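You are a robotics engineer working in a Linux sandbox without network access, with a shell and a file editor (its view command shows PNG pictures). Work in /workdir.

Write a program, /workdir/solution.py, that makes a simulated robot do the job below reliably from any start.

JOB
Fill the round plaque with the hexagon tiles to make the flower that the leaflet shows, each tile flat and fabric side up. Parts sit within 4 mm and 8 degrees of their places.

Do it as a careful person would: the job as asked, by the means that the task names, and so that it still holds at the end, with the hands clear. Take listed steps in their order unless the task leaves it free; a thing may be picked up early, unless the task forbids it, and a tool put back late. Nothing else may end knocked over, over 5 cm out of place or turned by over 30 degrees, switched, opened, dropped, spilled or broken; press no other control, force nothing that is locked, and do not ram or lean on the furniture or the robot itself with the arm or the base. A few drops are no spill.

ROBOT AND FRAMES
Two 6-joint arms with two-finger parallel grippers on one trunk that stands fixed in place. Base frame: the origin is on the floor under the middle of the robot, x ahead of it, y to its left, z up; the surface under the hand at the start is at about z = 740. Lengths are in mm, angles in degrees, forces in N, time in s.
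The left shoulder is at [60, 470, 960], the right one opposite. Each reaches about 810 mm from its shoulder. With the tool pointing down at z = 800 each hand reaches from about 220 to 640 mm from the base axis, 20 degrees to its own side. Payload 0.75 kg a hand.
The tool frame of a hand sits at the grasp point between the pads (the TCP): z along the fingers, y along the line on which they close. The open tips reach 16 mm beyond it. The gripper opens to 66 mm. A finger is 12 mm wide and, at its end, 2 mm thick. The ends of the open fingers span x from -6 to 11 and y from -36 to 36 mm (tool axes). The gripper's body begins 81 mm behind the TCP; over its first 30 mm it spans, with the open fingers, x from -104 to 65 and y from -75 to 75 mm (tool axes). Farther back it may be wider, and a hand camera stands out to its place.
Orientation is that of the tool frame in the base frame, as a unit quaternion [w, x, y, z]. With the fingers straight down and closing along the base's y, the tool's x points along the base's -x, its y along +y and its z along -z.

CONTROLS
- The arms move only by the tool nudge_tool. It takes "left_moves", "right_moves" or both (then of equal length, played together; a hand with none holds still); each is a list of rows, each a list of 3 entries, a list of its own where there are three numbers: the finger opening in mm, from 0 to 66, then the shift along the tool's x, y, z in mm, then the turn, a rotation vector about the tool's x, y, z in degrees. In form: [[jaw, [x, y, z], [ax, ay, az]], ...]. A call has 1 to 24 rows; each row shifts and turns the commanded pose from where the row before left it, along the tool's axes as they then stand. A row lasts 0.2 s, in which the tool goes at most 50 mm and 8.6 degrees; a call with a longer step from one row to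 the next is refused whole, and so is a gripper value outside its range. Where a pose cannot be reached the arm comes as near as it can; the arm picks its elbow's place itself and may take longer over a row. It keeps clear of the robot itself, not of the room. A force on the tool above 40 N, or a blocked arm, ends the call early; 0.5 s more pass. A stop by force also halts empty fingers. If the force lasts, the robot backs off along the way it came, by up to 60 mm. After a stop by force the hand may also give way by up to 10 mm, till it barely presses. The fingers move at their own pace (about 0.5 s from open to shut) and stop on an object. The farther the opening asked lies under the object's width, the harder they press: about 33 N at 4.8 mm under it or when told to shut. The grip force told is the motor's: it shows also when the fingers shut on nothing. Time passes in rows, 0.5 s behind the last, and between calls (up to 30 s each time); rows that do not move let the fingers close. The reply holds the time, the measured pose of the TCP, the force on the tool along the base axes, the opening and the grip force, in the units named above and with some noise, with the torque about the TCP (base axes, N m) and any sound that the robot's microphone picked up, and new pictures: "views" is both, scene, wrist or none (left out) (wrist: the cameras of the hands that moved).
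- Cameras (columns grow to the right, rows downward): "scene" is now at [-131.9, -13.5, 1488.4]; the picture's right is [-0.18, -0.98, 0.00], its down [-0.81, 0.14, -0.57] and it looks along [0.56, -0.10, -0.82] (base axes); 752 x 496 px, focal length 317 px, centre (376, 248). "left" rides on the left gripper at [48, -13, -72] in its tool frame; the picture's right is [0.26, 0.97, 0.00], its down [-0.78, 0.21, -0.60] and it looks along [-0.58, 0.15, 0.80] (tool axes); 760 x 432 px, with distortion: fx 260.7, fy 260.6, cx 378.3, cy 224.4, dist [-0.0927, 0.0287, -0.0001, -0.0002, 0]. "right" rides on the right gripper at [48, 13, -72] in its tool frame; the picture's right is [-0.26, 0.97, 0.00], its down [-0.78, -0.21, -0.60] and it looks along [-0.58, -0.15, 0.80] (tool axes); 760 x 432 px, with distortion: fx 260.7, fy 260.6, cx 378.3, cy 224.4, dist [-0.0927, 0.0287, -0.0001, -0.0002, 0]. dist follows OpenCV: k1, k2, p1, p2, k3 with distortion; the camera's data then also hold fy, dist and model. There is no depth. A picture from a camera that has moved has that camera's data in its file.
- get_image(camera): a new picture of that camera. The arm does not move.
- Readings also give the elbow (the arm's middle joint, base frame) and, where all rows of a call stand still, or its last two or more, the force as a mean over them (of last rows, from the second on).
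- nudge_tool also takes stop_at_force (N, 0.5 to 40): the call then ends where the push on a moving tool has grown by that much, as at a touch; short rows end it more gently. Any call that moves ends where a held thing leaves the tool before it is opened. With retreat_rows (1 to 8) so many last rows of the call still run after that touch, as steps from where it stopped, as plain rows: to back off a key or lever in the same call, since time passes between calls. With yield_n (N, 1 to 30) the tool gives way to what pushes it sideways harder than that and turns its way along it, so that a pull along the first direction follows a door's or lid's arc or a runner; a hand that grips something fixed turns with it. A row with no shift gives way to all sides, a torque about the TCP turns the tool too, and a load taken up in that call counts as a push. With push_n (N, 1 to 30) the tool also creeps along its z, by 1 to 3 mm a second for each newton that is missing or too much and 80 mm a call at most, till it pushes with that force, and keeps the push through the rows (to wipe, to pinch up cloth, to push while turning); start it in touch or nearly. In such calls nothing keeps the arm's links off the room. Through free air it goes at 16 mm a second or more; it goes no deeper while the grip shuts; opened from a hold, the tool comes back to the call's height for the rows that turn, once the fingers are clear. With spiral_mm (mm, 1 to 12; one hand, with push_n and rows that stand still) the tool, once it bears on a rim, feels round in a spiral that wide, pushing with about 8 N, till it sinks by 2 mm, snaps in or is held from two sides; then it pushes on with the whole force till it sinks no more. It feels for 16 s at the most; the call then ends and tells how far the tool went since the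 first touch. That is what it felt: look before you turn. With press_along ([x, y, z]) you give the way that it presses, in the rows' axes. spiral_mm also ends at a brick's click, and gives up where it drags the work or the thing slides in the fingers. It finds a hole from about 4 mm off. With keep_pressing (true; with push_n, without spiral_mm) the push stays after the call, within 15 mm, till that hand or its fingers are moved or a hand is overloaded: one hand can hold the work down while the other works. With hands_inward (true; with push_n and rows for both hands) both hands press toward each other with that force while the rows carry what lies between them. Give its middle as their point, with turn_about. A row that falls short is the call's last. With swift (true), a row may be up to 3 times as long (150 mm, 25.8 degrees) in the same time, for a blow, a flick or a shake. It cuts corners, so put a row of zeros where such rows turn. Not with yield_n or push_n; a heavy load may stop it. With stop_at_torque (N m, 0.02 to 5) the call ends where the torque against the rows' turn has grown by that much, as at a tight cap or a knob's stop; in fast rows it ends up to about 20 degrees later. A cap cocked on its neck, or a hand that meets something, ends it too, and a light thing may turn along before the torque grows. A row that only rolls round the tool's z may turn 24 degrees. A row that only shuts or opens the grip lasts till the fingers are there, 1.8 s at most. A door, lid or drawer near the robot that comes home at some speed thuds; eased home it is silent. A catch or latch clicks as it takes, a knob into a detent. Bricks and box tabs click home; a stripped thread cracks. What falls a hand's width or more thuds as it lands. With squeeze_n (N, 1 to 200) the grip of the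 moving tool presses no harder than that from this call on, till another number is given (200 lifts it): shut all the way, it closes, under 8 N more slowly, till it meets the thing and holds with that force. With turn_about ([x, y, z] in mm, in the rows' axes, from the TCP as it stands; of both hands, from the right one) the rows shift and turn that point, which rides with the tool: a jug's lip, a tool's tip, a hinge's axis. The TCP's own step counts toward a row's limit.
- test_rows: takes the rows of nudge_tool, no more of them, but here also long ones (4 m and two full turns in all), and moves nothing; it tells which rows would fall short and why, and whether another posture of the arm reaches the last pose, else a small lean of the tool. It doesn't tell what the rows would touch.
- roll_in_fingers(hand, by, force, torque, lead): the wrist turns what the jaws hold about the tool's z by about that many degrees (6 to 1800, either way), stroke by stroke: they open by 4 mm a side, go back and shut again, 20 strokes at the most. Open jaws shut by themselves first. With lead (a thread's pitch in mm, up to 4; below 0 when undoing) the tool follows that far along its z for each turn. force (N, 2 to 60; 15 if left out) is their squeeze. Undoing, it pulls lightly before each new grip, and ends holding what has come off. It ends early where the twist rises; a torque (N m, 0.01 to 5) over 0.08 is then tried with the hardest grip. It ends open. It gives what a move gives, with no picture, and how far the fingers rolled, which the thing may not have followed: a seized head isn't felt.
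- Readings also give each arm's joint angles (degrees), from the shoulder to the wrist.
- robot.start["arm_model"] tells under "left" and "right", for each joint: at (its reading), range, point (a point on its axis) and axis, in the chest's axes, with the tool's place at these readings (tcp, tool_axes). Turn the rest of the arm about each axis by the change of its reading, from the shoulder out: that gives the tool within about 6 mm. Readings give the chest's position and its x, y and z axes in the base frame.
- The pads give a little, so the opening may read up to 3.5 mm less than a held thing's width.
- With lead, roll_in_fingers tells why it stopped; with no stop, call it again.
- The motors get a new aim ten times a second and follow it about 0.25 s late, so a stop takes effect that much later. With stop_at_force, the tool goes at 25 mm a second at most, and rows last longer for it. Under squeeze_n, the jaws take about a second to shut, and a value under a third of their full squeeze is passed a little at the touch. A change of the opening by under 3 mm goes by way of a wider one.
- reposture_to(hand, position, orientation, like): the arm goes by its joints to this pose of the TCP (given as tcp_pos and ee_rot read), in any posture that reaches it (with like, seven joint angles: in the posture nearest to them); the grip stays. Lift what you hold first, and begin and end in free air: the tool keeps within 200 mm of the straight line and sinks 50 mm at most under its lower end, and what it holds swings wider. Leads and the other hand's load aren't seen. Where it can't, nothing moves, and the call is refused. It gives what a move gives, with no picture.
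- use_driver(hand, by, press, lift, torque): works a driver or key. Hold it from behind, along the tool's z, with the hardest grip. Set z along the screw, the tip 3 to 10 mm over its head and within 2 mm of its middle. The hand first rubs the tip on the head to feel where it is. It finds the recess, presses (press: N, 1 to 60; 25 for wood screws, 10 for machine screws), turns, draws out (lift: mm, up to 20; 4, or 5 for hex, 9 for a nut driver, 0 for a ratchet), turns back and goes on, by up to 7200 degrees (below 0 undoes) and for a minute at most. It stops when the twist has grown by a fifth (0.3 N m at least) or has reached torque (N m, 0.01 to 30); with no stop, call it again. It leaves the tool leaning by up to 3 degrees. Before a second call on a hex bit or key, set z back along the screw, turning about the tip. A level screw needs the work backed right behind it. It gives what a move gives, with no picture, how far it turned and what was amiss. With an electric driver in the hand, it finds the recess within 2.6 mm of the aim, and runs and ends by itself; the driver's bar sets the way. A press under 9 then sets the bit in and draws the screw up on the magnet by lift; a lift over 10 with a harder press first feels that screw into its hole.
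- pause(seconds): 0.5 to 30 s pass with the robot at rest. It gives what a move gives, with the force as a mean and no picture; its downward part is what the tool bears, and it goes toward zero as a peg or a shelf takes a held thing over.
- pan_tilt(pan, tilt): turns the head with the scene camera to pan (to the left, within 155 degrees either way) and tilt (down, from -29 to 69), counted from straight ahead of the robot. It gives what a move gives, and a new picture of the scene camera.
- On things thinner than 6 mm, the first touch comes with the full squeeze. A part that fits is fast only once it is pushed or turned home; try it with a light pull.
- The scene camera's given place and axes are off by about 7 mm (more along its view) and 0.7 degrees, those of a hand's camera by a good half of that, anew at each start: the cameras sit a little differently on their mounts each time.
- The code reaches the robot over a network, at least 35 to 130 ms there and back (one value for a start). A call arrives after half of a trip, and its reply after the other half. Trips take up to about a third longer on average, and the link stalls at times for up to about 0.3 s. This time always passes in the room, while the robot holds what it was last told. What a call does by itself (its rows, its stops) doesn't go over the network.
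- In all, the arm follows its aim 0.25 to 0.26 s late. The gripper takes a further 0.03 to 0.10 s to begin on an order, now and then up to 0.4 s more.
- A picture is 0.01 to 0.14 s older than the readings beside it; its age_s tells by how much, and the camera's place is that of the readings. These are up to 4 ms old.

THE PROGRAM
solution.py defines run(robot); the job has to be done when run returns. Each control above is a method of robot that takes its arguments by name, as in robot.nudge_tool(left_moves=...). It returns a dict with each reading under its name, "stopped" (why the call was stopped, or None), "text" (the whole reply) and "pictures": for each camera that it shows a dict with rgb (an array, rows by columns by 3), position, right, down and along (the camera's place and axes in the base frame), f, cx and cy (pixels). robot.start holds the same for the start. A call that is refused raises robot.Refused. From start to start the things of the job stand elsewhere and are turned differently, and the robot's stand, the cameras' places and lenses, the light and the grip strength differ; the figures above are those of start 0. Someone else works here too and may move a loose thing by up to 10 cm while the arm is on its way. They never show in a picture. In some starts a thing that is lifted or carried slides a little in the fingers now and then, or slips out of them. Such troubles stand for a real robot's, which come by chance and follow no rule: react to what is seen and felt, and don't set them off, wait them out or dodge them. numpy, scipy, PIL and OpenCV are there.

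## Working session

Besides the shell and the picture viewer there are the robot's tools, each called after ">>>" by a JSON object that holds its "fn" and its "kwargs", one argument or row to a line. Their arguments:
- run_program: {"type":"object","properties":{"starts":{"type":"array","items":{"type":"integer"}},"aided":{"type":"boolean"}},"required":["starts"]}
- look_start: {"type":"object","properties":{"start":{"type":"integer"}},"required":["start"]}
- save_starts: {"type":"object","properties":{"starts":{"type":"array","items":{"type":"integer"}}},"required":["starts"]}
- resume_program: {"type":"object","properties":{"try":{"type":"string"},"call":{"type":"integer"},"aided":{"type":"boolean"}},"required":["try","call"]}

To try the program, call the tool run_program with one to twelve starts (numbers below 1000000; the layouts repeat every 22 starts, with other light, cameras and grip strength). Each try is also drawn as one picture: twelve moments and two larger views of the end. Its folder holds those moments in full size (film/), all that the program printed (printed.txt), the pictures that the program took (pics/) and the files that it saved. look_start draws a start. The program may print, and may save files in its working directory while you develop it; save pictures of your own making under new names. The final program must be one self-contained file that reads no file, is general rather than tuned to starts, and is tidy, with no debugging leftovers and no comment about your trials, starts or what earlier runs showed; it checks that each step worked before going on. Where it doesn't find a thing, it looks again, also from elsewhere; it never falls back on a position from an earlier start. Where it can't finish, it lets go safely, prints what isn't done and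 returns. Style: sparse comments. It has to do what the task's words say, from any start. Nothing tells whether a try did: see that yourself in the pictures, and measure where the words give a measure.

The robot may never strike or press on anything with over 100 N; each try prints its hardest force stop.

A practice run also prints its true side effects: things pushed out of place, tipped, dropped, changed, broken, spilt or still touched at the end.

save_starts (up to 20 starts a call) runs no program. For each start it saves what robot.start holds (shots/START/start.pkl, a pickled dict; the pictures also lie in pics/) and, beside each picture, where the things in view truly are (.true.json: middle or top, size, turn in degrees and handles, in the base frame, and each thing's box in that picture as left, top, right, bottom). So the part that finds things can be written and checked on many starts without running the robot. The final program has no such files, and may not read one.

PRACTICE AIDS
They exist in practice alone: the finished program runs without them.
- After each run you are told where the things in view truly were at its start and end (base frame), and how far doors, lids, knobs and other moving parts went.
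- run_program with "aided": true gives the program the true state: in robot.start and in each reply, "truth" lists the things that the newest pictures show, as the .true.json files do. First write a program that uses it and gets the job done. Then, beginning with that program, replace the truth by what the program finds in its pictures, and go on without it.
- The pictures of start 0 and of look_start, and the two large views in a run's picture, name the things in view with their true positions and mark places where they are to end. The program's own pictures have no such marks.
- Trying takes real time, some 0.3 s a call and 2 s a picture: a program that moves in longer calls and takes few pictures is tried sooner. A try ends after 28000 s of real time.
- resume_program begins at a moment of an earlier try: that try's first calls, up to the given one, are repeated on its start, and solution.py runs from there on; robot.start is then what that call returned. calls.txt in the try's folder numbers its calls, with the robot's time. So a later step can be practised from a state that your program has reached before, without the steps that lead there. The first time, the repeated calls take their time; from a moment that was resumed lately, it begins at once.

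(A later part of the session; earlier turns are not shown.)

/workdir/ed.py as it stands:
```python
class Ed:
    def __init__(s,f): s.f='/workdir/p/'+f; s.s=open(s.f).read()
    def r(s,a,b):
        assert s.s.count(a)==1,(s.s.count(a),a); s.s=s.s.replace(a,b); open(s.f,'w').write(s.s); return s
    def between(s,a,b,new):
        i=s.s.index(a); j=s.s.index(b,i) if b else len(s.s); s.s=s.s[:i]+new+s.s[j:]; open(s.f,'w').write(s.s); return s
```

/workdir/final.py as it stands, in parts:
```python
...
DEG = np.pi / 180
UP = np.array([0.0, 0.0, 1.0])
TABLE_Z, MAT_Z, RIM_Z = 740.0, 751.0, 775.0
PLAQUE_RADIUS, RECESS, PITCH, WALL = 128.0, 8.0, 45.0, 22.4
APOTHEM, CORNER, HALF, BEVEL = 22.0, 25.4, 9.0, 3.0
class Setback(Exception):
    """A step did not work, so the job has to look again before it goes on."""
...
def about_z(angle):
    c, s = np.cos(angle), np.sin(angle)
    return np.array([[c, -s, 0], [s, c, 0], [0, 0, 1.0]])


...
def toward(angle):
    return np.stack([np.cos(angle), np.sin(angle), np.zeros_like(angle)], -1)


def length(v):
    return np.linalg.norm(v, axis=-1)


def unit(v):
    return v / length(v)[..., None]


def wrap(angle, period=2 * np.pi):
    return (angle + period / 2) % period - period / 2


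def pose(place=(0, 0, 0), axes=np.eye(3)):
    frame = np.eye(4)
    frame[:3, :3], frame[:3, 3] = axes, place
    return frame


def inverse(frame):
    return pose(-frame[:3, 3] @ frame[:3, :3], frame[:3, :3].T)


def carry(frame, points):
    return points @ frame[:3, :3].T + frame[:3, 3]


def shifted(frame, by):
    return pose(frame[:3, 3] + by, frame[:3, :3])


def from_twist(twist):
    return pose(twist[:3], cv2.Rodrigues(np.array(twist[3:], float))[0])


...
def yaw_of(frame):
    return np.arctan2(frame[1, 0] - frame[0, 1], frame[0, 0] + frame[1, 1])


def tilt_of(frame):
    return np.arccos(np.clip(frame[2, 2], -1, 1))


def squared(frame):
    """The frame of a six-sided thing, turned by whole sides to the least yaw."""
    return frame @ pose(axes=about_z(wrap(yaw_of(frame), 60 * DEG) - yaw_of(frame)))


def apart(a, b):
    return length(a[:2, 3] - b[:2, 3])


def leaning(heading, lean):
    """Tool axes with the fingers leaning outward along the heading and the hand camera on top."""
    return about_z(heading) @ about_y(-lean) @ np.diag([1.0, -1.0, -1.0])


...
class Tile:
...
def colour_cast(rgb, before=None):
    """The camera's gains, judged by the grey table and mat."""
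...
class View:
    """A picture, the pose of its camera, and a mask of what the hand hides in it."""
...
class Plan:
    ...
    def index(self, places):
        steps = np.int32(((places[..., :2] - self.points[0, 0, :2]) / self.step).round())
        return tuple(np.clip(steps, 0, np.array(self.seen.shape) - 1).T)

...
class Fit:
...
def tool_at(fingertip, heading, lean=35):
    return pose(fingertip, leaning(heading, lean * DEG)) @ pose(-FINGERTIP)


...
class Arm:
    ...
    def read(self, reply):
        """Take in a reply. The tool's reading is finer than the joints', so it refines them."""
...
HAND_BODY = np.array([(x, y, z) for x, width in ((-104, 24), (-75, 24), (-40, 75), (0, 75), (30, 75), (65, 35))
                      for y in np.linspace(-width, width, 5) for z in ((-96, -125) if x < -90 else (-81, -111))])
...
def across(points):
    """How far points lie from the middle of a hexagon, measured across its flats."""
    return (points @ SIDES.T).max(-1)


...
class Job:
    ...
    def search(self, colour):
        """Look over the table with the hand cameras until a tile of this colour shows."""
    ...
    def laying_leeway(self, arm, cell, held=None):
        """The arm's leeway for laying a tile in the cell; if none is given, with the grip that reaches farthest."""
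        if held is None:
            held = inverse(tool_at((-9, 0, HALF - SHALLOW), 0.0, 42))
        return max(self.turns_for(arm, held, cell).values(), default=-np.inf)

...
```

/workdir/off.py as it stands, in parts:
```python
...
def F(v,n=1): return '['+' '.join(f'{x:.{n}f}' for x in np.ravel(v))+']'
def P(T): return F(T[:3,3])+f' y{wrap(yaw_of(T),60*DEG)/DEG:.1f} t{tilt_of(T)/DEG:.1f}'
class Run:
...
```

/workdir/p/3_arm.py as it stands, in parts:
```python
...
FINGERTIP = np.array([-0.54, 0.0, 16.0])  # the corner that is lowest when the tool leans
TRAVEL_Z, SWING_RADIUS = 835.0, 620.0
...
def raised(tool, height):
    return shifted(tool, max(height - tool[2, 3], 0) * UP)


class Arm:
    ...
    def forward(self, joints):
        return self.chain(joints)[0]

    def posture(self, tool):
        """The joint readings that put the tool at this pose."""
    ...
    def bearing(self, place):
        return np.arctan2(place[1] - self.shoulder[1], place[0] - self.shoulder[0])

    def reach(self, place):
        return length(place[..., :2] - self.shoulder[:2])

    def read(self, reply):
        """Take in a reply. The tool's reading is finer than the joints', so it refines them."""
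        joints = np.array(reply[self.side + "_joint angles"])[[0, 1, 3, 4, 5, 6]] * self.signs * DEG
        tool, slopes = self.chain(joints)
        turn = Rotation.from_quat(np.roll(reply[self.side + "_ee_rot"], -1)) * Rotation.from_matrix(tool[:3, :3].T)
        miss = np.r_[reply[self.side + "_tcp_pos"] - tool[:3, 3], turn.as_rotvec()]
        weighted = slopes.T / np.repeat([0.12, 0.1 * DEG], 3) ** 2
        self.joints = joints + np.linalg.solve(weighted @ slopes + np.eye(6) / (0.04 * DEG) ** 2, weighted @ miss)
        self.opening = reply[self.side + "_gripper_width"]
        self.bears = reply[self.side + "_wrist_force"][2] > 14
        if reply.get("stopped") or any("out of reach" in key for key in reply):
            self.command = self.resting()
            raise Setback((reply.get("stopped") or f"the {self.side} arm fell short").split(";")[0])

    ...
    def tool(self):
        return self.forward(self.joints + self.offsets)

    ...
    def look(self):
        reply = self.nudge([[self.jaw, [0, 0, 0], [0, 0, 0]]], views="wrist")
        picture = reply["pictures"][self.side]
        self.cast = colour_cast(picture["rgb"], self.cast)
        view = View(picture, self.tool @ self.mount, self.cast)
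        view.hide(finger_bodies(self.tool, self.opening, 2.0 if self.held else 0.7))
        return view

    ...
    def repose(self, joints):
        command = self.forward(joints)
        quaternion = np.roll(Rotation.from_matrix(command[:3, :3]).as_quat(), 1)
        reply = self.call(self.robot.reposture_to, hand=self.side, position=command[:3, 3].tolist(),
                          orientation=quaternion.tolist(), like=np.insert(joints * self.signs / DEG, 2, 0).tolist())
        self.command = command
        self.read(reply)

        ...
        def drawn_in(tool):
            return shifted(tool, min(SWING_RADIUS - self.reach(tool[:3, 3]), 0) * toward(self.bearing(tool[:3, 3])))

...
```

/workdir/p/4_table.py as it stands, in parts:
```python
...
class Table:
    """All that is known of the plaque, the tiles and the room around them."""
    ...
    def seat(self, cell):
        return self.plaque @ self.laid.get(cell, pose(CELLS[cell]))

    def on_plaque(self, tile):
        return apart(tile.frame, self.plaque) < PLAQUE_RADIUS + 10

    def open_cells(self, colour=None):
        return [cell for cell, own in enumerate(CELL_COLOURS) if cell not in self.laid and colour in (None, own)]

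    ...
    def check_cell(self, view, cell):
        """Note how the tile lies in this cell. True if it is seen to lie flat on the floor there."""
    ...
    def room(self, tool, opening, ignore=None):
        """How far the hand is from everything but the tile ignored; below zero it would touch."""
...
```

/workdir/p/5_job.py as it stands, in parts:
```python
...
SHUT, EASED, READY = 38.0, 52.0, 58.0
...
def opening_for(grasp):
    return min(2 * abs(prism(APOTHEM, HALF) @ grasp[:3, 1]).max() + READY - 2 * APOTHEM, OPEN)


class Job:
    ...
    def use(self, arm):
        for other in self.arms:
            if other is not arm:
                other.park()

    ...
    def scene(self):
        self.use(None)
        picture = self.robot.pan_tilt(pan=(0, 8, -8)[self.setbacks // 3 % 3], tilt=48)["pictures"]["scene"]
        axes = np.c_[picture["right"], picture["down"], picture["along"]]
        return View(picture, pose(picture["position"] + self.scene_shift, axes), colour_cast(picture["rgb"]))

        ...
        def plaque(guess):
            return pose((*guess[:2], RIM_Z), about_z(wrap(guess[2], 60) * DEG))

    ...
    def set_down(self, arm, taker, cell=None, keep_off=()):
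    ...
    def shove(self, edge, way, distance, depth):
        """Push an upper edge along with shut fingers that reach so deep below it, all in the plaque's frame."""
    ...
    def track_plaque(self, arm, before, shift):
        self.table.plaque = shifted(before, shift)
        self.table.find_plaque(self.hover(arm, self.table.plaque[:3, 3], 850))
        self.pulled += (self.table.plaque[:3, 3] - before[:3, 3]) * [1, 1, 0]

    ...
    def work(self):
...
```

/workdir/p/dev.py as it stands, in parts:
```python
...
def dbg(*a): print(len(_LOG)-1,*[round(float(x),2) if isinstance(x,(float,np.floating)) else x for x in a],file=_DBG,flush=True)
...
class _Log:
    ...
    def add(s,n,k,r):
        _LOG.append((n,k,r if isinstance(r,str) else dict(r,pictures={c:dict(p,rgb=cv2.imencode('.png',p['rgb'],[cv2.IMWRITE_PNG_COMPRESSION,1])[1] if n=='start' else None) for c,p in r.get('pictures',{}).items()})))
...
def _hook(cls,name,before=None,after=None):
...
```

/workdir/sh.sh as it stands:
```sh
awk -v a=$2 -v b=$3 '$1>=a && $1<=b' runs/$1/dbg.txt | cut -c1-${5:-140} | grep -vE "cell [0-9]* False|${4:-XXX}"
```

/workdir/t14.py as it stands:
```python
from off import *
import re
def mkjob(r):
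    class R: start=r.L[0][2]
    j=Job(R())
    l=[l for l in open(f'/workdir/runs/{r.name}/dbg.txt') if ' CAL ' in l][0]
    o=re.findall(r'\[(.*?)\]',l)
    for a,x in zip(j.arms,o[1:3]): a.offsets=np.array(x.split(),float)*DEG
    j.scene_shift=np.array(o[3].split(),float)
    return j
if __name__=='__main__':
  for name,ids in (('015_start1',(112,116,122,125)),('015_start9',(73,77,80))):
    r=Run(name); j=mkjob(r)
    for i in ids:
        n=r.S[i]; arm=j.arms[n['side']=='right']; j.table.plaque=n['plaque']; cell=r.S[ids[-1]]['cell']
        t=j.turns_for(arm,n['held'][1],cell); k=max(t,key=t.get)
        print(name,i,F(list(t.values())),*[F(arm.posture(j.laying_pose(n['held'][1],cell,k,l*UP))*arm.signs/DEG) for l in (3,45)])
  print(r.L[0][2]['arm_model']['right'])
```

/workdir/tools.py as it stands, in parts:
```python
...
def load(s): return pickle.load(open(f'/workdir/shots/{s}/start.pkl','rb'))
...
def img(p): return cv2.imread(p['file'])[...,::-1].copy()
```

```bash
cd /workdir && python - <<'E'
from ed import Ed
e=Ed('3_arm.py')
e.r('''    def bent_inward(self, tool):
        return pose(tool[:3, 3], leaning(self.bearing(tool[:3, 3]) + 30 * DEG * self.inward, 38 * DEG))
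''','''    def drawn_in(self, tool):
        return shifted(tool, min(SWING_RADIUS - self.reach(tool[:3, 3]), 0) * toward(self.bearing(tool[:3, 3])))

    def bent_inward(self, tool):
        return self.drawn_in(pose(tool[:3, 3], leaning(self.bearing(tool[:3, 3]) + 30 * DEG * self.inward, 38 * DEG)))
''')
e.r('''        def drawn_in(tool):
            return shifted(tool, min(SWING_RADIUS - self.reach(tool[:3, 3]), 0) * toward(self.bearing(tool[:3, 3])))

''','')
e.r('''        swing = [drawn_in(raised(tool, TRAVEL_Z)), drawn_in(raised(goal, np.clip(tool[2, 3], TRAVEL_Z, 890)))]
''','''        swing = map(self.drawn_in, (raised(tool, TRAVEL_Z), raised(goal, np.clip(tool[2, 3], TRAVEL_Z, 890))))
''')
e=Ed('4_table.py')
e.r('''        for frame in [tile.frame for tile in self.loose if tile is not ignore] + [self.seat(cell) for cell in self.laid]:''','''        for frame in [tile.frame for tile in self.loose if tile is not ignore] + list(map(self.seat, self.laid)):''')
e=Ed('5_job.py')
e.r('''                path = [shifted(touch, by) for by in (40 * UP - 6 * way, -6 * way, distance * way, (distance - 4) * way)]''','''                path = [shifted(touch, by * way + lift * UP)
                        for by, lift in ((-6, 40), (-6, 0), (distance, 0), (distance - 4, 0))]''')
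e.r('''            self.track_plaque(self.shove(-PLAQUE_RADIUS * way, way, distance, 13.0), before, -distance * unit(self.pulled))''','''            arm = self.shove(-PLAQUE_RADIUS * way, way, distance, 13.0)
            self.track_plaque(arm, before, -distance * unit(self.pulled))''')
E
cat > ksim.py <<'E'
# kinematic stand-in for the robot: perfect arms, truth-based vision
import off,sys,glob,traceback,io,contextlib,time
from t14 import *
rng=None
class W: tiles=[]; plaque=None; notes=[]
class V:
    def __init__(s,eye): s.eye=eye
    def without(s,b): return None
def noisy(f,k=1): return f@from_twist(k*rng.normal(size=6)*[.3,.3,.5,.4*DEG,.4*DEG,.4*DEG])
def true_fit(view,colour,frame,*a,k=1):
    ts=[t for t in W.tiles if t.colour==colour and length(t.frame[:3,3]-frame[:3,3])<25]
    if not ts: return Fit(frame,0,0)
    return Fit(noisy(frame@squared(inverse(frame)@ts[0].frame),k),40,.85)
off.fit_tile=off.refit_tile=true_fit
off.locate=lambda v,s,h,w=None:true_fit(v,s.colour,s.frame)
class KTable(Table):
    def survey(s,v): s.plaque=W.plaque; s.loose=[Tile(t.colour,pose((*(t.frame[:2,3]+rng.normal(size=2)*5),762))) for t in W.tiles if not s.on_plaque(t)]
    def find_plaque(s,v): s.plaque=noisy(W.plaque,.3)
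    def notice(s,v,m,r):
        seen=[Tile(t.colour,noisy(t.frame,2.5)) for t in W.tiles if apart(t.frame,pose(m))<r and not s.on_plaque(t) and t.frame[2,3]<780]
        s.loose=seen+[o for o in s.loose if not any(apart(o.frame,n.frame)<35 for n in seen)]; return seen
    def review(s,v):
        for c in range(19): s.check_cell(v,c)
class KArm(Arm):
    got=None
    def aim(s,j,w): return j
    def jaws(s):
        tip=carry(s.tool,FINGERTIP)
        if s.got and s.jaw>s.opening+2:
            if s.got[0] is not None:
                t=s.got[0]; p=t.frame[:3,3]; t.frame=pose((*p[:2],776 if apart(t.frame,W.plaque)<110 else 760 if p[0]>400 else 749),about_z(yaw_of(t.frame)))
            s.got=None
        if s.got: return
        if s.jaw<s.opening-3 and s.jaw==SHUT:
            for t in W.tiles:
                if length(t.frame[:3,3]-tip)<20:
                    c=s.tool[:3,1]@t.frame[:3,:3]; a=wrap(np.arctan2(c[1],c[0])-90*DEG,60*DEG)
                    h=inverse(s.tool)@t.frame@pose(axes=about_z(a*(abs(a)<26*DEG))); h[1,3]=0
                    s.got=(t,h); s.opening=42.5 if abs(a)<26*DEG else 48.5; return
        elif 0<s.jaw<s.opening-3 and tip[2]<772 and apart(pose(tip),W.plaque)<130:
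            s.got=(None,inverse(s.tool)@W.plaque); s.opening=s.jaw+6; return
        s.opening=s.jaw
    def put(s,j):
        s.joints=j; s.command=s.forward(j); T=s.tool
        if s.got and s.got[0] is None: f=T@s.got[1]; W.plaque=pose((*f[:2,3],775),about_z(yaw_of(f)))
        elif s.got: s.got[0].frame=T@s.got[1]
        if T[2,3]<800 and s.jaw>1:
            tb=W.tb; tb.plaque=W.plaque; tb.loose=[t for t in W.tiles if not(s.got and s.got[0] is t)]
            r=tb.room(T,s.opening)
            if r<-2.5 and not(s.got and s.got[0] is None): W.hit.append((round(r,1),[f.name for f in traceback.extract_stack()][-4:-2]+[f.name for f in traceback.extract_stack()][-5:-4],F(T[:3,3],0)))
    def play(s,cmds):
        s.jaws()
        for c in cmds:
            o,s.offsets=s.offsets,np.zeros(6); j=s.posture(c); s.offsets=o
            j=min((j,wrap(j+[0,0,0,np.pi,-2*j[4],np.pi])),key=lambda q:abs(q-s.joints).sum())
            if abs(j).max()>175.5*DEG or j[1]>70.3*DEG or length(s.forward(j)[:3,3]-c[:3,3])>2 or abs(j-s.joints).max()>130*DEG: raise Setback('fell short '+F(j/DEG,0)+F(s.joints/DEG,0))
            s.put(j)
    def repose(s,j): s.put(j)
    def look(s): s.jaws(); return V((s.tool@s.mount)[:3,3])
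class KJob(Job):
    def scene(s): s.use(None)
    def calibrate(s): s.table.survey(s.scene())
    def lay_next(s):
        try: Job.lay_next(s)
        except Setback as e:
            W.notes.append(str(e)+' '+'>'.join(f.name for f in traceback.extract_tb(e.__traceback__)[2:])+' '+W.last); raise
    def pick(s,a,t,c): W.picks+=1; W.last=f'{a.side[0]}{F(t.frame[:2,3],0)} r{a.reach(t.frame[:3,3]):.0f} c{c}'; Job.pick(s,a,t,c)
_C={}
def layout(n):
    if n not in _C:
        r=Run(sorted(glob.glob(f'runs/01[1-6]_start{n}'))[-1].split('/')[1]); j=mkjob(r)
        k=[i for i,l in enumerate(r.L) if l[0]=='pan_tilt'][1]; p=r.L[k][2]['pictures']['scene']; p=dict(p,rgb=img(p))
        l=[l for l in open(f'runs/{r.name}/dbg.txt') if ' CAL ' in l][0]
        j.table.plaque=pose(np.array(re.findall(r'\[(.*?)\]',l)[0].split(),float))
        j.table.survey(View(p,pose(p['position']+j.scene_shift,np.c_[p['right'],p['down'],p['along']]),colour_cast(p['rgb'])))
        tr=json.load(open(f'shots/{n}/pics/000_scene.true.json'))['things']
        for t in j.table.loose:
            q=min(tr,key=lambda q:apart(pose(q['centre']),t.frame))
            t.frame=pose(q['centre'],about_z((q['yaw']+30)*DEG)) if apart(pose(q['centre']),t.frame)<25 else pose((*t.frame[:2,3],760),about_z(n*1.))
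            if 751<t.frame[2,3]<758:
                p=t.frame[:3,3]; d=np.array([1,0,0] if p[0]>730 else [-1,0,0] if p[0]<405 else [0,np.sign(p[1]),0])
                t.frame=from_twist(np.r_[p,np.cross(UP,d)*16*DEG])@pose(axes=t.frame[:3,:3])
        _C[n]=(r.L[0][2],j.table)
    return _C[n]
def sim(n,seed,jitter):
    global rng; rng=np.random.default_rng(seed*100+n)
    st,tb=layout(n)
    class R: start=st
    j=KJob(R()); j.table=KTable(); j.table.plan,j.table.clutter,j.table.bare=tb.plan,tb.clutter,tb.bare
    W.tb=Table(); W.tb.plan,W.tb.clutter=tb.plan,tb.clutter+1000
    for a in j.arms: a.__class__=KArm; a.offsets=rng.normal(size=6)*[1.1,.2,.3,3,2,3]*DEG
    W.plaque=tb.plaque@from_twist([*rng.normal(size=2)*3,0,0,0,rng.normal()*.5*DEG]); W.tiles=[Tile(t.colour,t.frame.copy()) for t in tb.loose]; W.notes=[]; W.hit=[]; W.picks=0; W.last=''
    for t in W.tiles:
        if jitter: t.frame=t.frame@pose(axes=about_z(rng.uniform(0,6)))
        if rng.random()<jitter:
            f=shifted(t.frame,rng.uniform(40,100)*toward(rng.uniform(0,7)))
            if apart(f,W.plaque)>160 and all(o is t or apart(o.frame,f)>56 for o in W.tiles) and min(a.reach(f[:3,3]) for a in j.arms)<750 and tb.clutter[tb.plan.index(f[:3,3])]>40: t.frame=pose((*f[:2,3],760 if 400<f[0,3]<740 else 749),about_z(yaw_of(f)))
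    ok=True
    with contextlib.redirect_stdout(io.StringIO()):
        try: j.work()
        except Setback: ok=False
    return ok and not j.table.open_cells(),j
if __name__=='__main__':
    jitter=float(sys.argv[1])
    for seed in eval(sys.argv[2]):
        for n in eval(sys.argv[3]):
            t=time.time(); ok,j=sim(n,seed,jitter)
            print(seed,n,'ok' if ok else 'FAIL',len(W.tiles),'picks',W.picks,'pull',round(length(j.pulled)),f'{time.time()-t:.0f}s','HIT' if W.hit else '',min(W.hit,default=''),len(W.notes) or '',*W.notes[:1],*W.notes[1:][-1:],flush=True)
E
export OMP_NUM_THREADS=1; timeout 500 python ksim.py 0 "[0]" "[2,3,1]"
```

```text
0 2 ok 19 picks 21 pull 20 8s   
0 3 ok 19 picks 24 pull 16 10s   
0 1 ok 19 picks 20 pull 44 6s   
```

```bash
cd /workdir && export OMP_NUM_THREADS=1 OPENBLAS_NUM_THREADS=1; (timeout 560 python ksim.py 0 "range(1,4)" "range(20)" > tmp/k0.txt 2>&1 &) ; timeout 560 python ksim.py 0.5 "range(11,14)" "range(20)" > tmp/k1.txt 2>&1; sleep 5; wc -l tmp/k[01].txt; for f in 0 1; do grep -vE "s +$" tmp/k$f.txt | cut -c1-230 | head -24; done
```

```text
  60 tmp/k0.txt
  60 tmp/k1.txt
 120 total
1 0 ok 19 picks 20 pull 20 6s HIT (np.float64(-11.8), ['pick', 'move', 'pick'], '[744 -341 770]') 
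1 11 ok 19 picks 20 pull 16 6s   1 the left arm cannot reach deliver>lay>move>solve l[542 225] r541 c9
2 0 ok 19 picks 22 pull 20 9s HIT (np.float64(-11.8), ['pick', 'move', 'pick'], '[743 -341 770]') 
2 13 ok 19 picks 24 pull 16 9s   1 the left arm cannot reach deliver>pick>pick>settle>step>solve l[666 399] r610 c8
3 0 ok 19 picks 21 pull 22 6s HIT (np.float64(-5.7), ['grip', 'set_jaw', 'pick'], '[751 -329 761]') 
3 17 ok 19 picks 21 pull 18 5s   1 the right arm cannot reach deliver>pick>pick>settle>step>solve r[757 -272] r724 c5
11 1 FAIL 19 picks 23 pull 44 7s   10 the blue tile is out of reach deliver>pick>pick>choose l[792 355] r741 c8 the blue tile is out of reach deliver>pick>pick>choose l[788 360] r736 c8
11 4 FAIL 19 picks 27 pull 30 6s   10 the pink tile is out of reach deliver>pick>pick>choose r[806 -369] r753 c17 the pink tile is out of reach deliver>pick>pick>choose r[803 -376] r749 c17
11 7 ok 19 picks 22 pull 14 8s   1 the left arm cannot reach deliver>pick>pick>settle>step>solve l[595 449] r535 c3
11 12 FAIL 19 picks 15 pull 18 4s   10 the green tile is out of reach deliver>pick>pick>choose l[755 207] r743 c4 the green tile is out of reach deliver>pick>pick>choose l[762 200] r752 c4
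11 18 ok 19 picks 67 pull 22 63s   11 no good grip on the green tile deliver r[456 -120] r529 c0 no good grip on the green tile deliver r[456 -120] r529 c0
12 1 FAIL 19 picks 17 pull 44 5s   10 the green tile is out of reach deliver>pick>pick>choose r[713 -107] r747 c0 the green tile is out of reach deliver>pick>pick>choose r[709 -102] r746 c0
12 3 ok 19 picks 22 pull 20 6s HIT (np.float64(-3.3), ['grip', 'set_jaw', 'pick'], '[745 -278 761]') 
12 4 ok 19 picks 24 pull 22 9s   1 the right arm cannot reach deliver>pick>pick>settle>step>solve r[297 136] r651 c11
12 5 FAIL 19 picks 16 pull 24 5s   10 the green tile is out of reach deliver>pick>pick>choose l[780 263] r749 c1 the green tile is out of reach deliver>pick>pick>choose l[768 267] r736 c1
12 16 FAIL 19 picks 31 pull 0 8s   10 the pink tile is out of reach deliver>pick>pick>choose r[788 -340] r740 c17 the pink tile is out of reach deliver>pick>pick>choose r[791 -323] r746 c17
13 0 ok 19 picks 20 pull 18 4s HIT (np.float64(-11.6), ['pick', 'move', 'pick'], '[752 -332 770]') 
13 1 FAIL 19 picks 16 pull 44 4s HIT (np.float64(-11.6), ['pick', 'move', 'pick'], '[761 -345 770]') 10 the green tile is out of reach deliver>pick>pick>choose r[715 -118] r744 c1 the green tile is out of reach deliver>pick>pick>c
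13 12 ok 19 picks 26 pull 22 11s HIT (np.float64(-11.2), ['pick', 'move', 'pick'], '[777 -425 770]') 3 the green tile is out of reach deliver>pick>pick>choose r[798 -426] r739 c2 the green tile is out of reach deliver>pick>pick>ch
13 15 FAIL 19 picks 17 pull 14 6s   10 the green tile is out of reach deliver>pick>pick>choose r[802 -355] r750 c5 the green tile is out of reach deliver>pick>pick>choose r[796 -364] r744 c5
```

```bash
cd /workdir && cat > t22.py <<'E'
from off import *
import glob
out=[]
for d in sorted(glob.glob('runs/01[56]_*')+glob.glob('runs/02[1-9]_*')):
    S=pickle.load(open(d+'/snap.pkl','rb')); L=open(d+'/dbg.txt').read().split('\n')
    for i,n in S.items():
        if n['by'][-1]=='pick' and n['tool'][2,3]<790 and not n['held']:
            tb=Table(); tb.plaque=n['plaque']; tb.laid=n['laid']; tb.loose=[Tile(*x) for x in n['loose']]
            class Pl: index=staticmethod(lambda p:0)
            tb.plan=Pl; tb.clutter=[999]
            t=min(tb.loose,key=lambda t:apart(t.frame,n['tool'])); T=shifted(n['tool'],(t.frame[2,3]+1-carry(n['tool'],FINGERTIP)[2])*UP)
            pts=carry(T,HAND_BODY); g=[pts[:,2].min()-MAT_Z]+[np.maximum(across(l)-22,abs(l[:,2])-9).min() for o in tb.loose if o is not t for l in [carry(inverse(o.frame),pts)]]
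            if min(g)<7: print(d[5:],i,F(t.frame[:3,3],0),'lean',round(180-tilt_of(T)/DEG),'mat',round(g[0],1),'tile',round(min(g[1:]+[99]),1),[l.split('err')[1] for l in L if l.startswith(f'{i+1} ') and 'err' in l])
E
python t22.py; cat > t23.py <<'E'
from ksim import *
import ksim
o=Job.grasp_for
def lw(s,a,t,c,like=None):
    r=o(s,a,t,c,like)
    if like is not None and c==0: print(a.side,P(t.frame),round(r[0],1),round(180-tilt_of(r[1])/DEG),'lee',F([s.laying_leeway(a,c,inverse(r[1])@t.frame),s.laying_leeway(a,c)]))
    return r
Job.grasp_for=lw
ksim.contextlib.redirect_stdout=lambda x:contextlib.nullcontext()
sim(18,11,.5)
E
python t23.py | head -12
```

```text
021_start9 285 [703 182 758] lean 41 mat 24.4 tile 4.4 [' [-0.1 0.1 -1.7] F [11.8, -3.9, -4.9] 57.6']
024_start4 176 [652 -501 757] lean 40 mat 24.2 tile 5.9 [' [-0.3 -0.0 0.1] F [-7.8, -1.0, 2.1] 65.8']
025_start110 162 [763 -335 747] lean 40 mat 16.8 tile 2.0 []
025_start117 386 [659 469 747] lean 36 mat 26.8 tile 3.7 [' [0.7 -0.5 0.5] F [-5.8, -0.2, 1.5] 58.0']
right [510.4 -194.4 761.2] y11.3 t0.9 12.1 35 lee [-inf -11.1]
right [455.9 -119.9 760.3] y1.7 t0.9 12.7 35 lee [-inf -11.1]
right [456.2 -119.6 761.1] y1.5 t0.2 12.7 35 lee [-inf -11.1]
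right [456.2 -120.1 761.0] y1.1 t0.1 12.7 35 lee [-inf -11.1]
Looking again: no good grip on the green tile.
Looking again: no good grip on the green tile.
right [615.0 -163.3 760.1] y-23.0 t0.3 13.1 35 lee [-inf -11.1]
right [455.3 -120.2 760.0] y1.4 t0.9 12.7 35 lee [-inf -11.1]
right [455.9 -120.3 759.5] y1.5 t0.1 12.7 35 lee [-inf -11.1]
right [455.6 -132.6 760.2] y0.3 t0.2 12.7 35 lee [-inf -11.1]
Looking again: no good grip on the green tile.
right [456.2 -119.8 759.8] y2.1 t0.1 12.6 35 lee [-inf -11.1]
```

```bash
cd /workdir && python - <<'E'
from ed import Ed
e=Ed('4_table.py')
e.r('''    def room(self, tool, opening, ignore=None):
        """How far the hand is from everything but the tile ignored; below zero it would touch."""''','''    def room(self, tool, opening, *ignored):
        """How far the hand is from everything but the tiles ignored; below zero it would touch."""''')
e.r("if tile is not ignore]","if tile not in ignored]")
e.r('''    def entry(self, cell, most):''','''    def in_the_way(self, tool, opening, tile):
        room = self.room(tool, opening, tile)
        return [other for other in self.loose if room < -1 and self.room(tool, opening, tile, other) > room + 1]

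    def entry(self, cell, most):''')
e=Ed('5_job.py')
e.r("    def pick(self, arm, tile, cell):","    def pick(self, arm, tile, cell, may_clear=2):")
e.r('''        arm.jaw = opening_for(grasp)
        if arm''','''        others = table.in_the_way(tile.frame @ grasp, opening_for(grasp), tile)
        if others and may_clear and self.setbacks % 3 < 2:
            self.move_aside(others[0], [tile.frame])
            self.pick(arm, tile, cell, may_clear - 1)
            return
        arm.jaw = opening_for(grasp)
        if arm''')
e.r('''    def release(self, arm, opening):''','''    def move_aside(self, tile, keep_off):
        arm = self.nearest(tile.frame)[0]
        self.pick(arm, tile, None, 0)
        self.set_down(arm, arm, keep_off=keep_off)

    def release(self, arm, opening):''')
e.r('''            arm = self.nearest(tile.frame)[0]
            self.pick(arm, tile, None)
            self.set_down(arm, arm, keep_off=track)
''','''            self.move_aside(tile, track)
''')
e.r('''                tool = level @ tool_at((-back * (turn % 60 == 0), 0, HALF - depth), 0.0, lean)''','''                tool = level @ tool_at((-back * (turn % 60 == 0 or arm.reach(place) > 725), 0, HALF - depth), 0.0, lean)''')
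e.r('''        cost += 50 * np.maximum(arm.reach(places) - 670, 0) + 50 * np.maximum(320 - places[:, 0], 0)
''','''        cost += 50 * np.maximum(np.maximum(arm.reach(places) - 670, taker.reach(places) - 705), 0)
        cost += 50 * np.maximum(320 - places[:, 0], 0) + self.chance.uniform(0, 40 * self.setbacks, len(places))
''')
e.r('''            cost += 50 * np.maximum(80 - length(places[:, :2] - tile.frame[:2, 3]), 0)''','''            cost += 2 * np.maximum(84 - length(places[:, :2] - tile.frame[:2, 3]), 0) ** 2''')
e.r('''        for _ in range(4):
            nearest = self.nearest(tile.frame)''','''        for far in (680, 720, 720, 720):
            nearest = self.nearest(tile.frame)''')
e.r("taker.reach(tile.frame[:3, 3]) < 680 else","taker.reach(tile.frame[:3, 3]) < far else")
Ed('dev.py').r("lambda s,a,t,c:dbg('PICK'","lambda s,a,t,c,*m:dbg('PICK'").r("for _n in ('inspect',","_hook(Job,'move_aside',lambda s,t,k:dbg('ASIDE',t.colour,P(t.frame)))\nfor _n in ('inspect',")
E
sed -i "s/def pick(s,a,t,c): /def pick(s,a,t,c,*m): /; s/Job.pick(s,a,t,c)/Job.pick(s,a,t,c,*m)/; s/W.hit.append((round(r,1)/W.hit.append((round(float(r),1)/" ksim.py
cat > ks.sh <<'E'
export OMP_NUM_THREADS=1 OPENBLAS_NUM_THREADS=1
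timeout 570 python ksim.py 0 "$1" "range(20)" > tmp/k0.txt 2>&1 &
timeout 570 python ksim.py 0.5 "$2" "range(20)" > tmp/k1.txt 2>&1; wait
wc -l tmp/k[01].txt; for f in 0 1; do grep -vE "s +$| 1 the [a-z]* arm cannot reach deliver>pick>pick>settle" tmp/k$f.txt | sed 's/deliver>pick>//; s/ 19 picks//' | cut -c1-125 | head -20; done
E
sh ks.sh "range(1,4)" "range(11,14)"
```

```text
  60 tmp/k0.txt
  60 tmp/k1.txt
 120 total
1 11 ok 20 pull 16 6s   1 the left arm cannot reach deliver>lay>move>solve l[542 225] r541 c9
3 0 ok 21 pull 22 7s HIT (-5.7, ['grip', 'set_jaw', 'pick'], '[751 -329 761]') 
11 1 ok 21 pull 44 8s HIT (-4.4, ['grip', 'set_jaw', 'pick'], '[769 363 761]') 
11 4 FAIL 27 pull 30 6s   10 the pink tile is out of reach pick>choose r[806 -369] r753 c17 the pink tile is out of reach del
11 12 ok 24 pull 18 10s   1 the green tile is out of reach pick>choose l[755 207] r743 c4
12 3 ok 22 pull 20 6s HIT (-3.3, ['grip', 'set_jaw', 'pick'], '[745 -278 761]') 
12 5 FAIL 16 pull 24 5s   10 the green tile is out of reach pick>choose l[780 263] r749 c1 the green tile is out of reach del
12 16 ok 24 pull 0 9s HIT (-4.1, ['grip', 'set_jaw', 'pick'], '[762 -330 761]') 
13 0 ok 20 pull 18 5s HIT (-11.6, ['pick', 'move', 'pick'], '[752 -332 770]') 
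13 1 ok 24 pull 44 12s HIT (-5.3, ['pick', 'move', 'pick'], '[694 -126 769]') 
13 12 ok 25 pull 22 14s HIT (-4.1, ['grip', 'set_jaw', 'pick'], '[776 -429 760]') 
13 15 FAIL 17 pull 14 6s   10 the green tile is out of reach pick>choose r[802 -355] r750 c5 the green tile is out of reach d
```

```bash
cd /workdir && python - <<'E'
from ed import Ed
e=Ed('4_table.py')
e.r('''    def in_the_way(self, tool, opening, tile):''','''    def in_the_way(self, tool, opening, tile, least):''')
e.r("if room < -1 and self.room(tool, opening, tile, other) > room + 1]","if room < least and self.room(tool, opening, tile, other) > room + 1]")
e=Ed('5_job.py')
e.r("opening_for(grasp), tile)\n        if others","opening_for(grasp), tile, self.setbacks)\n        if others")
E
for s in 111 115 119; do echo == $s; n=$(grep -m1 SETBACK runs/025_start$s/dbg.txt | cut -d' ' -f1); c=$(grep -E "^[0-9]+ LAY " runs/025_start$s/dbg.txt | awk -v n=$n '$1<n{c=$4}END{print c}'); sh sh.sh 025_start$s $((n-5)) $((n+16)) "move|step|SURVEY|LET_GO" 110 | grep -E "cell $c |off|SETBACK|PICK|INSPECT d|SNUG"; done
```

```text
== 111
179   plaque [554.6 72.4 775.1] y0.2 t0.3 h43 s0.93 off [1.2 -0.1 1.8] y0.1 t0.5
183 SETBACK lay a green tile does not sit flat in its place 42 0.87
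190    cell 2 True [0.9 1.0 2.8] y1.9 t6.9 h38 s0.76 d187
195    cell 2 True [1.0 1.0 3.6] y1.1 t7.3 h42 s0.84 d204
195 INSPECT done [1, 6, 7, 8, 9, 10, 11, 12, 13, 14, 15, 16, 17, 18] [-33.9 24.0 0.0]
195 PICK right green [675.0 -231.0 762.0] y0.0 t0.0 1
== 115
533   plaque [533.9 -62.5 775.6] y-0.7 t0.1 h137 s0.76 off [-0.3 -0.3 10.0] y0.7 t0.6
537 SETBACK lay a pink tile does not sit flat in its place 31 0.77
545    cell 15 True [-0.2 0.6 -1.4] y0.5 t0.2 h22 s0.92 d173
549    cell 15 True [-0.7 3.1 -2.7] y-2.1 t5.2 h23 s0.70 d189
549 INSPECT done [18] [-9.8 -7.4 0.0]
549 PICK right yellow [663.0 -234.0 762.0] y0.0 t0.0 18
== 119
647   plaque [534.2 -106.2 775.7] y-0.2 t0.4 h164 s0.80 off [-1.4 0.4 13.0] y0.4 t0.3
650 SETBACK lay a yellow tile does not sit flat in its place 46 0.96
662 INSPECT done [18] [0.0 0.0 0.0]
662 SNUG 17
```

```bash
cd /workdir && sh sh.sh 025_start111 175 183 "cell [013-9]" 130; grep -E "cell 2 " runs/025_start111/dbg.txt | cut -c1-80 | tail -6; sh sh.sh 025_start115 535 537 "plaque" 130;  sh sh.sh 025_start119 646 690 "cell ([0-9]|1[0-6]) |plaque|move|step|locate [^y]" 130; python - <<'E'
import glob,re,numpy as np
R=[]
for d in sorted(glob.glob('runs/016_*')+glob.glob('runs/02[25]_*')):
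    seen=set()
    for l in open(d+'/dbg.txt'):
        if ' LAY ' in l: seen.add(int(l.split()[3]))
        m=re.search(r'^(\d+) +cell (\d+) (\w+) \[(.*?)\] y(\S+) t(\S+) h(\S+) s(\S+) d(\S+)',l)
        if m and int(m[2]) in seen and float(m[7])>=20 and float(m[8])>=.55:
            R.append([int(m[2]),*map(float,m[4].split()),*map(float,m.groups()[4:])])
            if R[-1][3]+R[-1][5]*.38>3.2: print(d[5:],l.strip())
R=np.array(R); print(len(R),np.percentile(R[:,3]+.38*R[:,5],[50,90,99]))
E
```

```text
175      r step 296.5 [478.2 116.2 786.9] err [-0.3 0.5 2.3] F [-3.6, -5.2, -0.9] 42.6
176      r step 297.3 [478.2 116.2 786.9] err [1.0 0.2 0.8] F [1.8, 1.4, 1.3] 42.6
177      r step 298.1 [478.2 116.2 786.9] err [-0.1 0.1 -0.9] F [-5.5, -7.0, 2.7] 42.6
178      r move 299.6 [478.2 116.1 779.4] err [-0.4 0.7 -0.6] F [-6.2, -8.3, 1.6] 42.6
179   held [-0.0 0.1 -1.3 -1.1 5.0 -0.4] h28 s0.84 42.6
179   plaque [554.6 72.4 775.1] y0.2 t0.3 h43 s0.93 off [1.2 -0.1 1.8] y0.1 t0.5
180      r move 301.6 [475.4 117.7 780.0] err [1.4 2.6 5.9] F [4.0, 4.5, -3.3] 42.6
182      r move 304.2 [477.3 121.4 822.5] err [-0.2 0.8 -0.3] F [0.7, 1.2, -3.7] 51.8
183   plaque [554.6 72.5 775.4] y0.4 t0.2 h118 s0.78
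183 SETBACK lay a green tile does not sit flat in its place 42 0.87
183 LET_GO
195    cell 2 True [1.0 1.0 3.6] y1.1 t7.3 h42 s0.84 d204
357    cell 2 True [0.9 2.7 2.4] y3.2 t2.8 h25 s0.77 d147
382    cell 2 False [-0.4 -0.5 0.3] y0.5 t0.1 h16 s0.96 d146
447    cell 2 True [-0.0 0.7 -0.3] y0.3 t0.5 h25 s0.85 d145
621    cell 2 False [0.5 0.7 0.3] y2.3 t3.0 h17 s0.72 d211
625    cell 2 True [1.7 -0.6 3.2] y-1.1 t2.8 h26 s0.80 d185
536      l move 826.6 [533.2 -16.8 821.9] err [1.1 0.1 2.8] F [3.6, -3.7, -3.0] 51.7
537 SETBACK lay a pink tile does not sit flat in its place 31 0.77
537 LET_GO
647   held [-0.2 0.1 -0.1 0.1 0.3 -0.3] h31 s0.98 42.8
650 SETBACK lay a yellow tile does not sit flat in its place 46 0.96
650 LET_GO
652 LET_GO done [18] [0.0 0.0 0.0]
655 SURVEY 1 y[834 -60]
655 INSPECT
658    locate yellow [534.2 -107.7 786.8] y0.8 t9.2 h38 s0.73
662    locate yellow [533.2 -106.3 787.8] y-0.1 t0.0 h46 s0.97
662 INSPECT done [18] [0.0 0.0 0.0]
662 SNUG 17
676    cell 17 True [-0.2 0.8 -0.4] y-0.1 t4.3 h29 s0.79 d149
676 SNUG done [18] [0.0 0.0 0.0]
678    cell 18 True [-0.1 -1.2 -1.3] y0.3 t3.5 h45 s0.93 d160
678 PUT_BACK
678 PUT_BACK done [] [0.0 0.0 0.0]
678 INSPECT
680    cell 18 True [0.3 -0.6 -2.3] y0.1 t1.4 h30 s0.93 d186
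685    cell 18 True [0.6 -2.2 -1.6] y0.6 t1.2 h31 s0.97 d205
685 INSPECT done [] [0.0 0.0 0.0]
685 LET_GO
687 LET_GO done [] [0.0 0.0 0.0]
016_start13 492    cell 0 True [-2.8 -0.6 3.2] y1.9 t4.3 h21 s0.90 d199
016_start13 492    cell 2 True [1.4 -0.3 3.0] y-0.9 t3.4 h25 s0.78 d177
016_start13 495    cell 2 True [2.0 -1.6 3.6] y0.8 t3.8 h28 s0.88 d203
016_start13 495    cell 4 True [-0.6 2.0 4.3] y-0.5 t3.7 h27 s0.84 d183
016_start13 618    cell 2 True [2.1 -1.6 3.7] y1.1 t3.1 h28 s0.86 d197
016_start13 618    cell 4 True [-0.8 1.9 3.6] y-0.3 t2.6 h27 s0.84 d177
016_start13 618    cell 13 False [1.3 -2.5 7.0] y0.7 t3.6 h21 s0.65 d176
016_start13 618    cell 16 True [0.4 -1.1 2.5] y0.2 t1.9 h28 s0.86 d172
016_start13 622    cell 2 True [1.5 -0.0 3.3] y-0.3 t3.2 h24 s0.75 d178
016_start14 461    cell 2 True [1.6 -2.0 3.5] y1.2 t3.2 h26 s0.80 d200
016_start14 494    cell 5 False [-3.7 0.2 4.9] y-0.2 t1.7 h20 s0.94 d141
016_start14 585    cell 2 True [1.4 -1.9 3.4] y1.0 t3.1 h28 s0.89 d202
016_start14 585    cell 13 False [1.0 -2.1 5.7] y0.4 t1.1 h20 s0.64 d184
016_start14 585    cell 14 True [-0.6 0.7 3.8] y-0.0 t1.2 h28 s0.61 d175
016_start14 585    cell 16 False [0.4 -0.8 4.2] y0.5 t2.3 h27 s0.84 d176
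016_start14 589    cell 3 True [1.1 1.1 2.4] y-0.8 t2.5 h24 s0.76 d200
016_start15 464    cell 5 True [-1.5 0.7 2.3] y-0.5 t3.0 h26 s0.93 d144
016_start15 516    cell 12 False [-1.0 -1.9 5.0] y-1.7 t5.1 h23 s0.77 d142
016_start15 531    cell 2 True [1.5 -1.3 2.5] y0.5 t2.6 h29 s0.92 d200
016_start15 531    cell 4 True [-0.2 1.3 2.7] y-0.8 t3.5 h29 s0.89 d181
016_start15 531    cell 12 False [-2.0 -3.2 6.2] y-1.8 t3.5 h26 s0.81 d182
016_start15 531    cell 13 False [2.7 -3.4 9.4] y-0.3 t3.1 h24 s0.74 d175
016_start15 531    cell 14 True [-1.1 0.0 2.2] y0.2 t4.4 h31 s0.64 d173
016_start15 534    cell 1 True [-0.4 -1.9 2.7] y1.4 t4.6 h25 s0.80 d180
016_start15 534    cell 13 False [1.1 0.0 4.7] y-0.7 t0.8 h26 s0.66 d168
016_start16 596    cell 12 False [-2.7 -1.0 6.0] y0.7 t3.9 h23 s0.72 d184
016_start16 596    cell 13 False [1.0 -1.7 6.7] y-0.3 t1.3 h23 s0.71 d177
016_start17 527    cell 12 False [-1.8 -0.7 3.0] y-0.5 t1.5 h20 s0.72 d138
016_start17 539    cell 2 True [1.7 -0.9 2.9] y0.7 t3.6 h27 s0.84 d197
016_start17 539    cell 12 True [-2.0 -0.6 3.3] y-0.6 t1.3 h24 s0.76 d183
016_start17 539    cell 13 False [1.4 -2.3 7.0] y1.5 t3.3 h20 s0.63 d175
016_start17 539    cell 14 True [1.2 0.8 3.4] y-2.1 t0.4 h28 s0.57 d170
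016_start17 542    cell 1 True [-0.1 -1.8 3.2] y0.2 t4.4 h27 s0.85 d171
016_start17 542    cell 2 False [2.7 -0.3 4.5] y-0.8 t3.8 h28 s0.88 d173
016_start18 531    cell 12 True [-1.3 -1.4 3.8] y-1.9 t4.4 h23 s0.71 d192
016_start18 531    cell 13 False [1.7 -4.2 6.4] y-1.4 t1.9 h23 s0.71 d179
016_start18 534    cell 2 True [2.0 -0.4 3.6] y-0.2 t3.1 h26 s0.82 d182
016_start18 534    cell 3 True [1.8 1.8 2.9] y-0.1 t3.0 h27 s0.86 d196
016_start19 623    cell 12 False [-0.7 -0.4 3.0] y-0.7 t2.9 h20 s0.70 d138
016_start19 633    cell 2 True [2.1 -1.5 3.7] y0.4 t3.1 h27 s0.86 d194
016_start19 633    cell 12 False [-1.5 -1.5 5.2] y-0.6 t2.2 h24 s0.75 d181
016_start19 633    cell 13 False [0.8 -1.0 5.1] y0.4 t1.6 h21 s0.65 d175
016_start19 637    cell 0 True [-1.8 -0.2 2.6] y-0.3 t2.3 h21 s0.86 d203
016_start19 637    cell 2 False [2.1 0.2 4.9] y-0.9 t4.4 h28 s0.87 d179
022_start15 471    cell 3 True [2.6 0.1 2.3] y0.6 t2.7 h23 s0.85 d144
025_start110 548    cell 12 False [-2.9 -1.0 6.9] y-1.9 t2.4 h25 s0.85 d144
025_start110 558    cell 2 True [1.6 -0.6 2.7] y0.5 t2.9 h28 s0.87 d202
025_start110 558    cell 3 True [1.1 1.4 2.8] y0.2 t3.2 h26 s0.82 d188
025_start110 558    cell 4 True [-0.6 2.2 3.7] y-1.6 t2.9 h23 s0.90 d184
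025_start110 558    cell 12 False [-2.9 -1.0 6.5] y-1.4 t1.8 h28 s0.86 d186
025_start110 558    cell 13 False [0.7 -0.5 5.4] y0.0 t0.5 h23 s0.73 d183
025_start111 183    cell 2 False [1.1 1.0 3.2] y0.9 t3.3 h42 s0.87 d140
025_start111 190    cell 2 True [0.9 1.0 2.8] y1.9 t6.9 h38 s0.76 d187
025_start111 195    cell 2 True [1.0 1.0 3.6] y1.1 t7.3 h42 s0.84 d204
025_start111 357    cell 2 True [0.9 2.7 2.4] y3.2 t2.8 h25 s0.77 d147
025_start111 625    cell 2 True [1.7 -0.6 3.2] y-1.1 t2.8 h26 s0.80 d185
025_start111 625    cell 3 True [1.5 1.5 2.8] y-0.4 t3.1 h27 s0.84 d200
025_start111 625    cell 13 False [2.3 -0.8 5.6] y0.2 t0.9 h29 s0.91 d173
025_start113 474    cell 5 True [-1.4 0.4 2.9] y-1.4 t5.7 h33 s0.74 d199
025_start113 490    cell 5 True [-1.2 0.2 2.1] y-1.3 t4.2 h29 s0.72 d202
025_start114 592    cell 12 False [-1.7 -0.5 5.6] y-1.2 t1.7 h21 s0.72 d153
025_start114 602    cell 2 True [2.7 -2.2 5.1] y0.8 t4.2 h28 s0.87 d208
025_start114 602    cell 12 False [-2.0 -0.6 6.2] y-1.0 t1.8 h24 s0.74 d194
025_start114 602    cell 13 False [2.2 -3.0 9.3] y-0.6 t2.2 h23 s0.72 d187
025_start114 607    cell 0 False [-2.0 -0.0 3.0] y2.1 t3.9 h20 s0.82 d203
025_start114 607    cell 2 True [1.8 -0.3 3.9] y-0.4 t3.5 h27 s0.84 d184
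025_start115 537    cell 15 False [-0.8 1.9 2.7] y0.4 t3.5 h31 s0.77 d143
025_start115 545    cell 3 True [1.8 2.6 4.2] y-0.7 t2.9 h28 s0.88 d197
025_start115 549    cell 2 True [1.6 -1.7 2.8] y1.1 t2.8 h27 s0.84 d192
025_start115 549    cell 3 True [1.7 0.3 2.9] y0.9 t3.1 h26 s0.82 d174
025_start115 549    cell 12 True [-0.6 1.0 2.6] y-0.4 t6.9 h28 s0.69 d182
025_start115 562    cell 12 False [-1.0 0.4 2.8] y0.4 t2.3 h20 s0.75 d141
025_start115 572    cell 2 True [1.5 -1.8 3.0] y1.0 t3.0 h27 s0.86 d194
025_start115 572    cell 3 True [1.6 0.2 2.8] y0.8 t3.4 h26 s0.81 d176
025_start115 572    cell 12 False [-2.3 -1.2 5.6] y-0.5 t2.6 h25 s0.79 d180
025_start115 572    cell 13 False [1.0 -4.4 8.2] y1.0 t3.7 h25 s0.78 d170
025_start115 572    cell 14 False [-0.4 0.4 4.0] y0.4 t2.2 h31 s0.64 d164
025_start115 572    cell 15 False [-1.5 -0.4 2.1] y-1.3 t3.1 h20 s0.83 d185
025_start115 577    cell 3 True [1.7 2.2 4.0] y-0.9 t3.0 h29 s0.89 d198
025_start116 629    cell 2 True [1.6 -1.0 2.5] y0.7 t2.8 h26 s0.81 d200
025_start116 629    cell 4 True [0.2 1.5 2.6] y-1.0 t3.8 h28 s0.86 d180
025_start116 629    cell 12 False [-1.4 -2.6 6.1] y-0.2 t2.8 h22 s0.68 d182
025_start116 629    cell 13 False [1.6 -3.2 6.9] y-0.8 t1.5 h25 s0.77 d178
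025_start116 629    cell 14 False [-0.3 1.0 5.6] y0.7 t3.1 h28 s0.59 d169
025_start116 633    cell 2 True [2.1 -0.8 4.6] y0.2 t0.6 h22 s0.91 d191
025_start116 633    cell 13 True [0.9 0.3 4.3] y-0.2 t1.2 h24 s0.61 d182
025_start117 587    cell 12 False [-2.3 -1.3 2.8] y-1.2 t2.3 h22 s0.77 d146
025_start117 599    cell 2 True [1.3 -1.3 2.6] y0.5 t2.7 h26 s0.82 d203
025_start117 599    cell 4 True [-0.4 1.8 3.1] y0.5 t2.3 h27 s0.83 d183
025_start117 599    cell 12 True [-2.4 -1.5 3.3] y-1.2 t2.7 h26 s0.82 d190
025_start117 599    cell 13 False [0.7 -3.1 5.3] y-0.2 t2.2 h22 s0.70 d183
025_start117 599    cell 14 False [-0.6 0.4 5.0] y0.1 t1.7 h30 s0.63 d173
025_start117 603    cell 2 False [2.5 -0.9 4.8] y-0.2 t3.5 h28 s0.89 d185
025_start117 603    cell 3 True [1.7 1.4 2.8] y-1.2 t3.4 h29 s0.89 d202
025_start117 603    cell 13 False [2.4 -0.0 10.1] y0.7 t1.5 h25 s0.78 d170
025_start118 627    cell 12 True [-1.1 -1.3 4.4] y-0.3 t0.9 h24 s0.75 d191
025_start118 632    cell 3 True [1.6 1.0 2.4] y-1.5 t3.2 h27 s0.84 d204
025_start118 632    cell 13 False [0.9 0.8 4.8] y-1.7 t1.6 h27 s0.84 d176
025_start119 641    cell 12 False [-0.6 -0.5 3.1] y0.5 t2.5 h21 s0.74 d155
025_start119 650    cell 18 False [-1.5 0.4 13.0] y0.5 t0.1 h46 s0.96 d144
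025_start119 658    cell 13 True [-0.7 2.6 3.9] y2.2 t2.4 h23 s0.71 d181
025_start119 658    cell 18 False [-1.5 0.2 13.3] y0.5 t1.5 h30 s0.93 d188
025_start119 662    cell 2 True [1.8 -1.4 3.2] y1.0 t3.0 h27 s0.90 d202
025_start119 662    cell 3 False [2.4 1.0 5.0] y0.1 t3.0 h27 s0.84 d186
025_start119 662    cell 18 False [-0.9 1.4 9.8] y-0.4 t1.1 h25 s0.91 d177
025_start119 680    cell 2 True [1.8 -1.6 3.2] y0.5 t2.5 h29 s0.90 d202
025_start119 680    cell 3 False [2.6 1.0 5.2] y-0.0 t3.2 h29 s0.89 d184
025_start119 680    cell 12 False [-1.7 -1.7 5.0] y0.9 t3.2 h25 s0.79 d191
025_start119 680    cell 14 True [-1.3 -0.1 3.9] y-0.6 t1.1 h27 s0.78 d176
025_start119 685    cell 13 False [-1.2 4.1 7.1] y0.8 t3.5 h22 s0.70 d181
1444 [-0.062   2.3926  7.1897]
```

```bash
cd /workdir && python - <<'E'
import glob,re,numpy as np
R=[];C={}
for d in sorted(glob.glob('runs/016_*')+glob.glob('runs/02[1-5]_*')):
    L=open(d+'/dbg.txt').read().split('\n')
    for i,l in enumerate(L):
        if ' LAY ' in l: c=int(l.split()[3])
        if ' LAID ' in l or 'SETBACK lay a ' in l:
            k=max(j for j in range(i) if ' off [' in L[j]); mv=[x for x in L[k:i] if ' move ' in x]
            m=re.search(r'cell \d+ \w+ \[(.*?)\] y\S+ t(\S+)',L[i-1])
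            if m: C.setdefault(c//6 if c<12 else c//3-2,[]).append((float(m[1].split()[2]),float(m[2])))
            if len(mv)==2 and c<12: R.append([c,*map(float,re.search(r'err \[(.*?)\]',mv[0])[1].split())])
R=np.array(R); print(len(R),np.percentile(R[:,3],[0,5,25,50,75,90,95,98,99,100]))
for k,v in sorted(C.items()): v=np.array(v); print(k,len(v),np.percentile(v[:,0],[0,5,50,95]).round(1),np.sort(v[:,0])[-3:],np.sort(v[:,1])[-3:])
E
```

```text
276 [-3.6   -1.8   -0.9   -0.3    0.2    0.8    1.     1.35   1.525  5.9  ]
0 154 [-1.3 -0.8 -0.2  0.1] [0.4 0.5 3.2] [1.9 2.1 3.3]
1 143 [-1.3 -0.9 -0.2  0.3] [0.6 0.7 0.8] [3.3 3.4 3.7]
2 69 [-0.9 -0.7 -0.2  1.2] [1.4 1.9 2. ] [2.9 3.3 5.1]
3 69 [-2.1 -1.6 -0.7  0.1] [1.7 2.2 2.7] [3.4 3.5 4. ]
4 23 [-2.  -1.6 -1.  -0.3] [-0.7 -0.3 13. ] [1.9 2.2 2.7]
```

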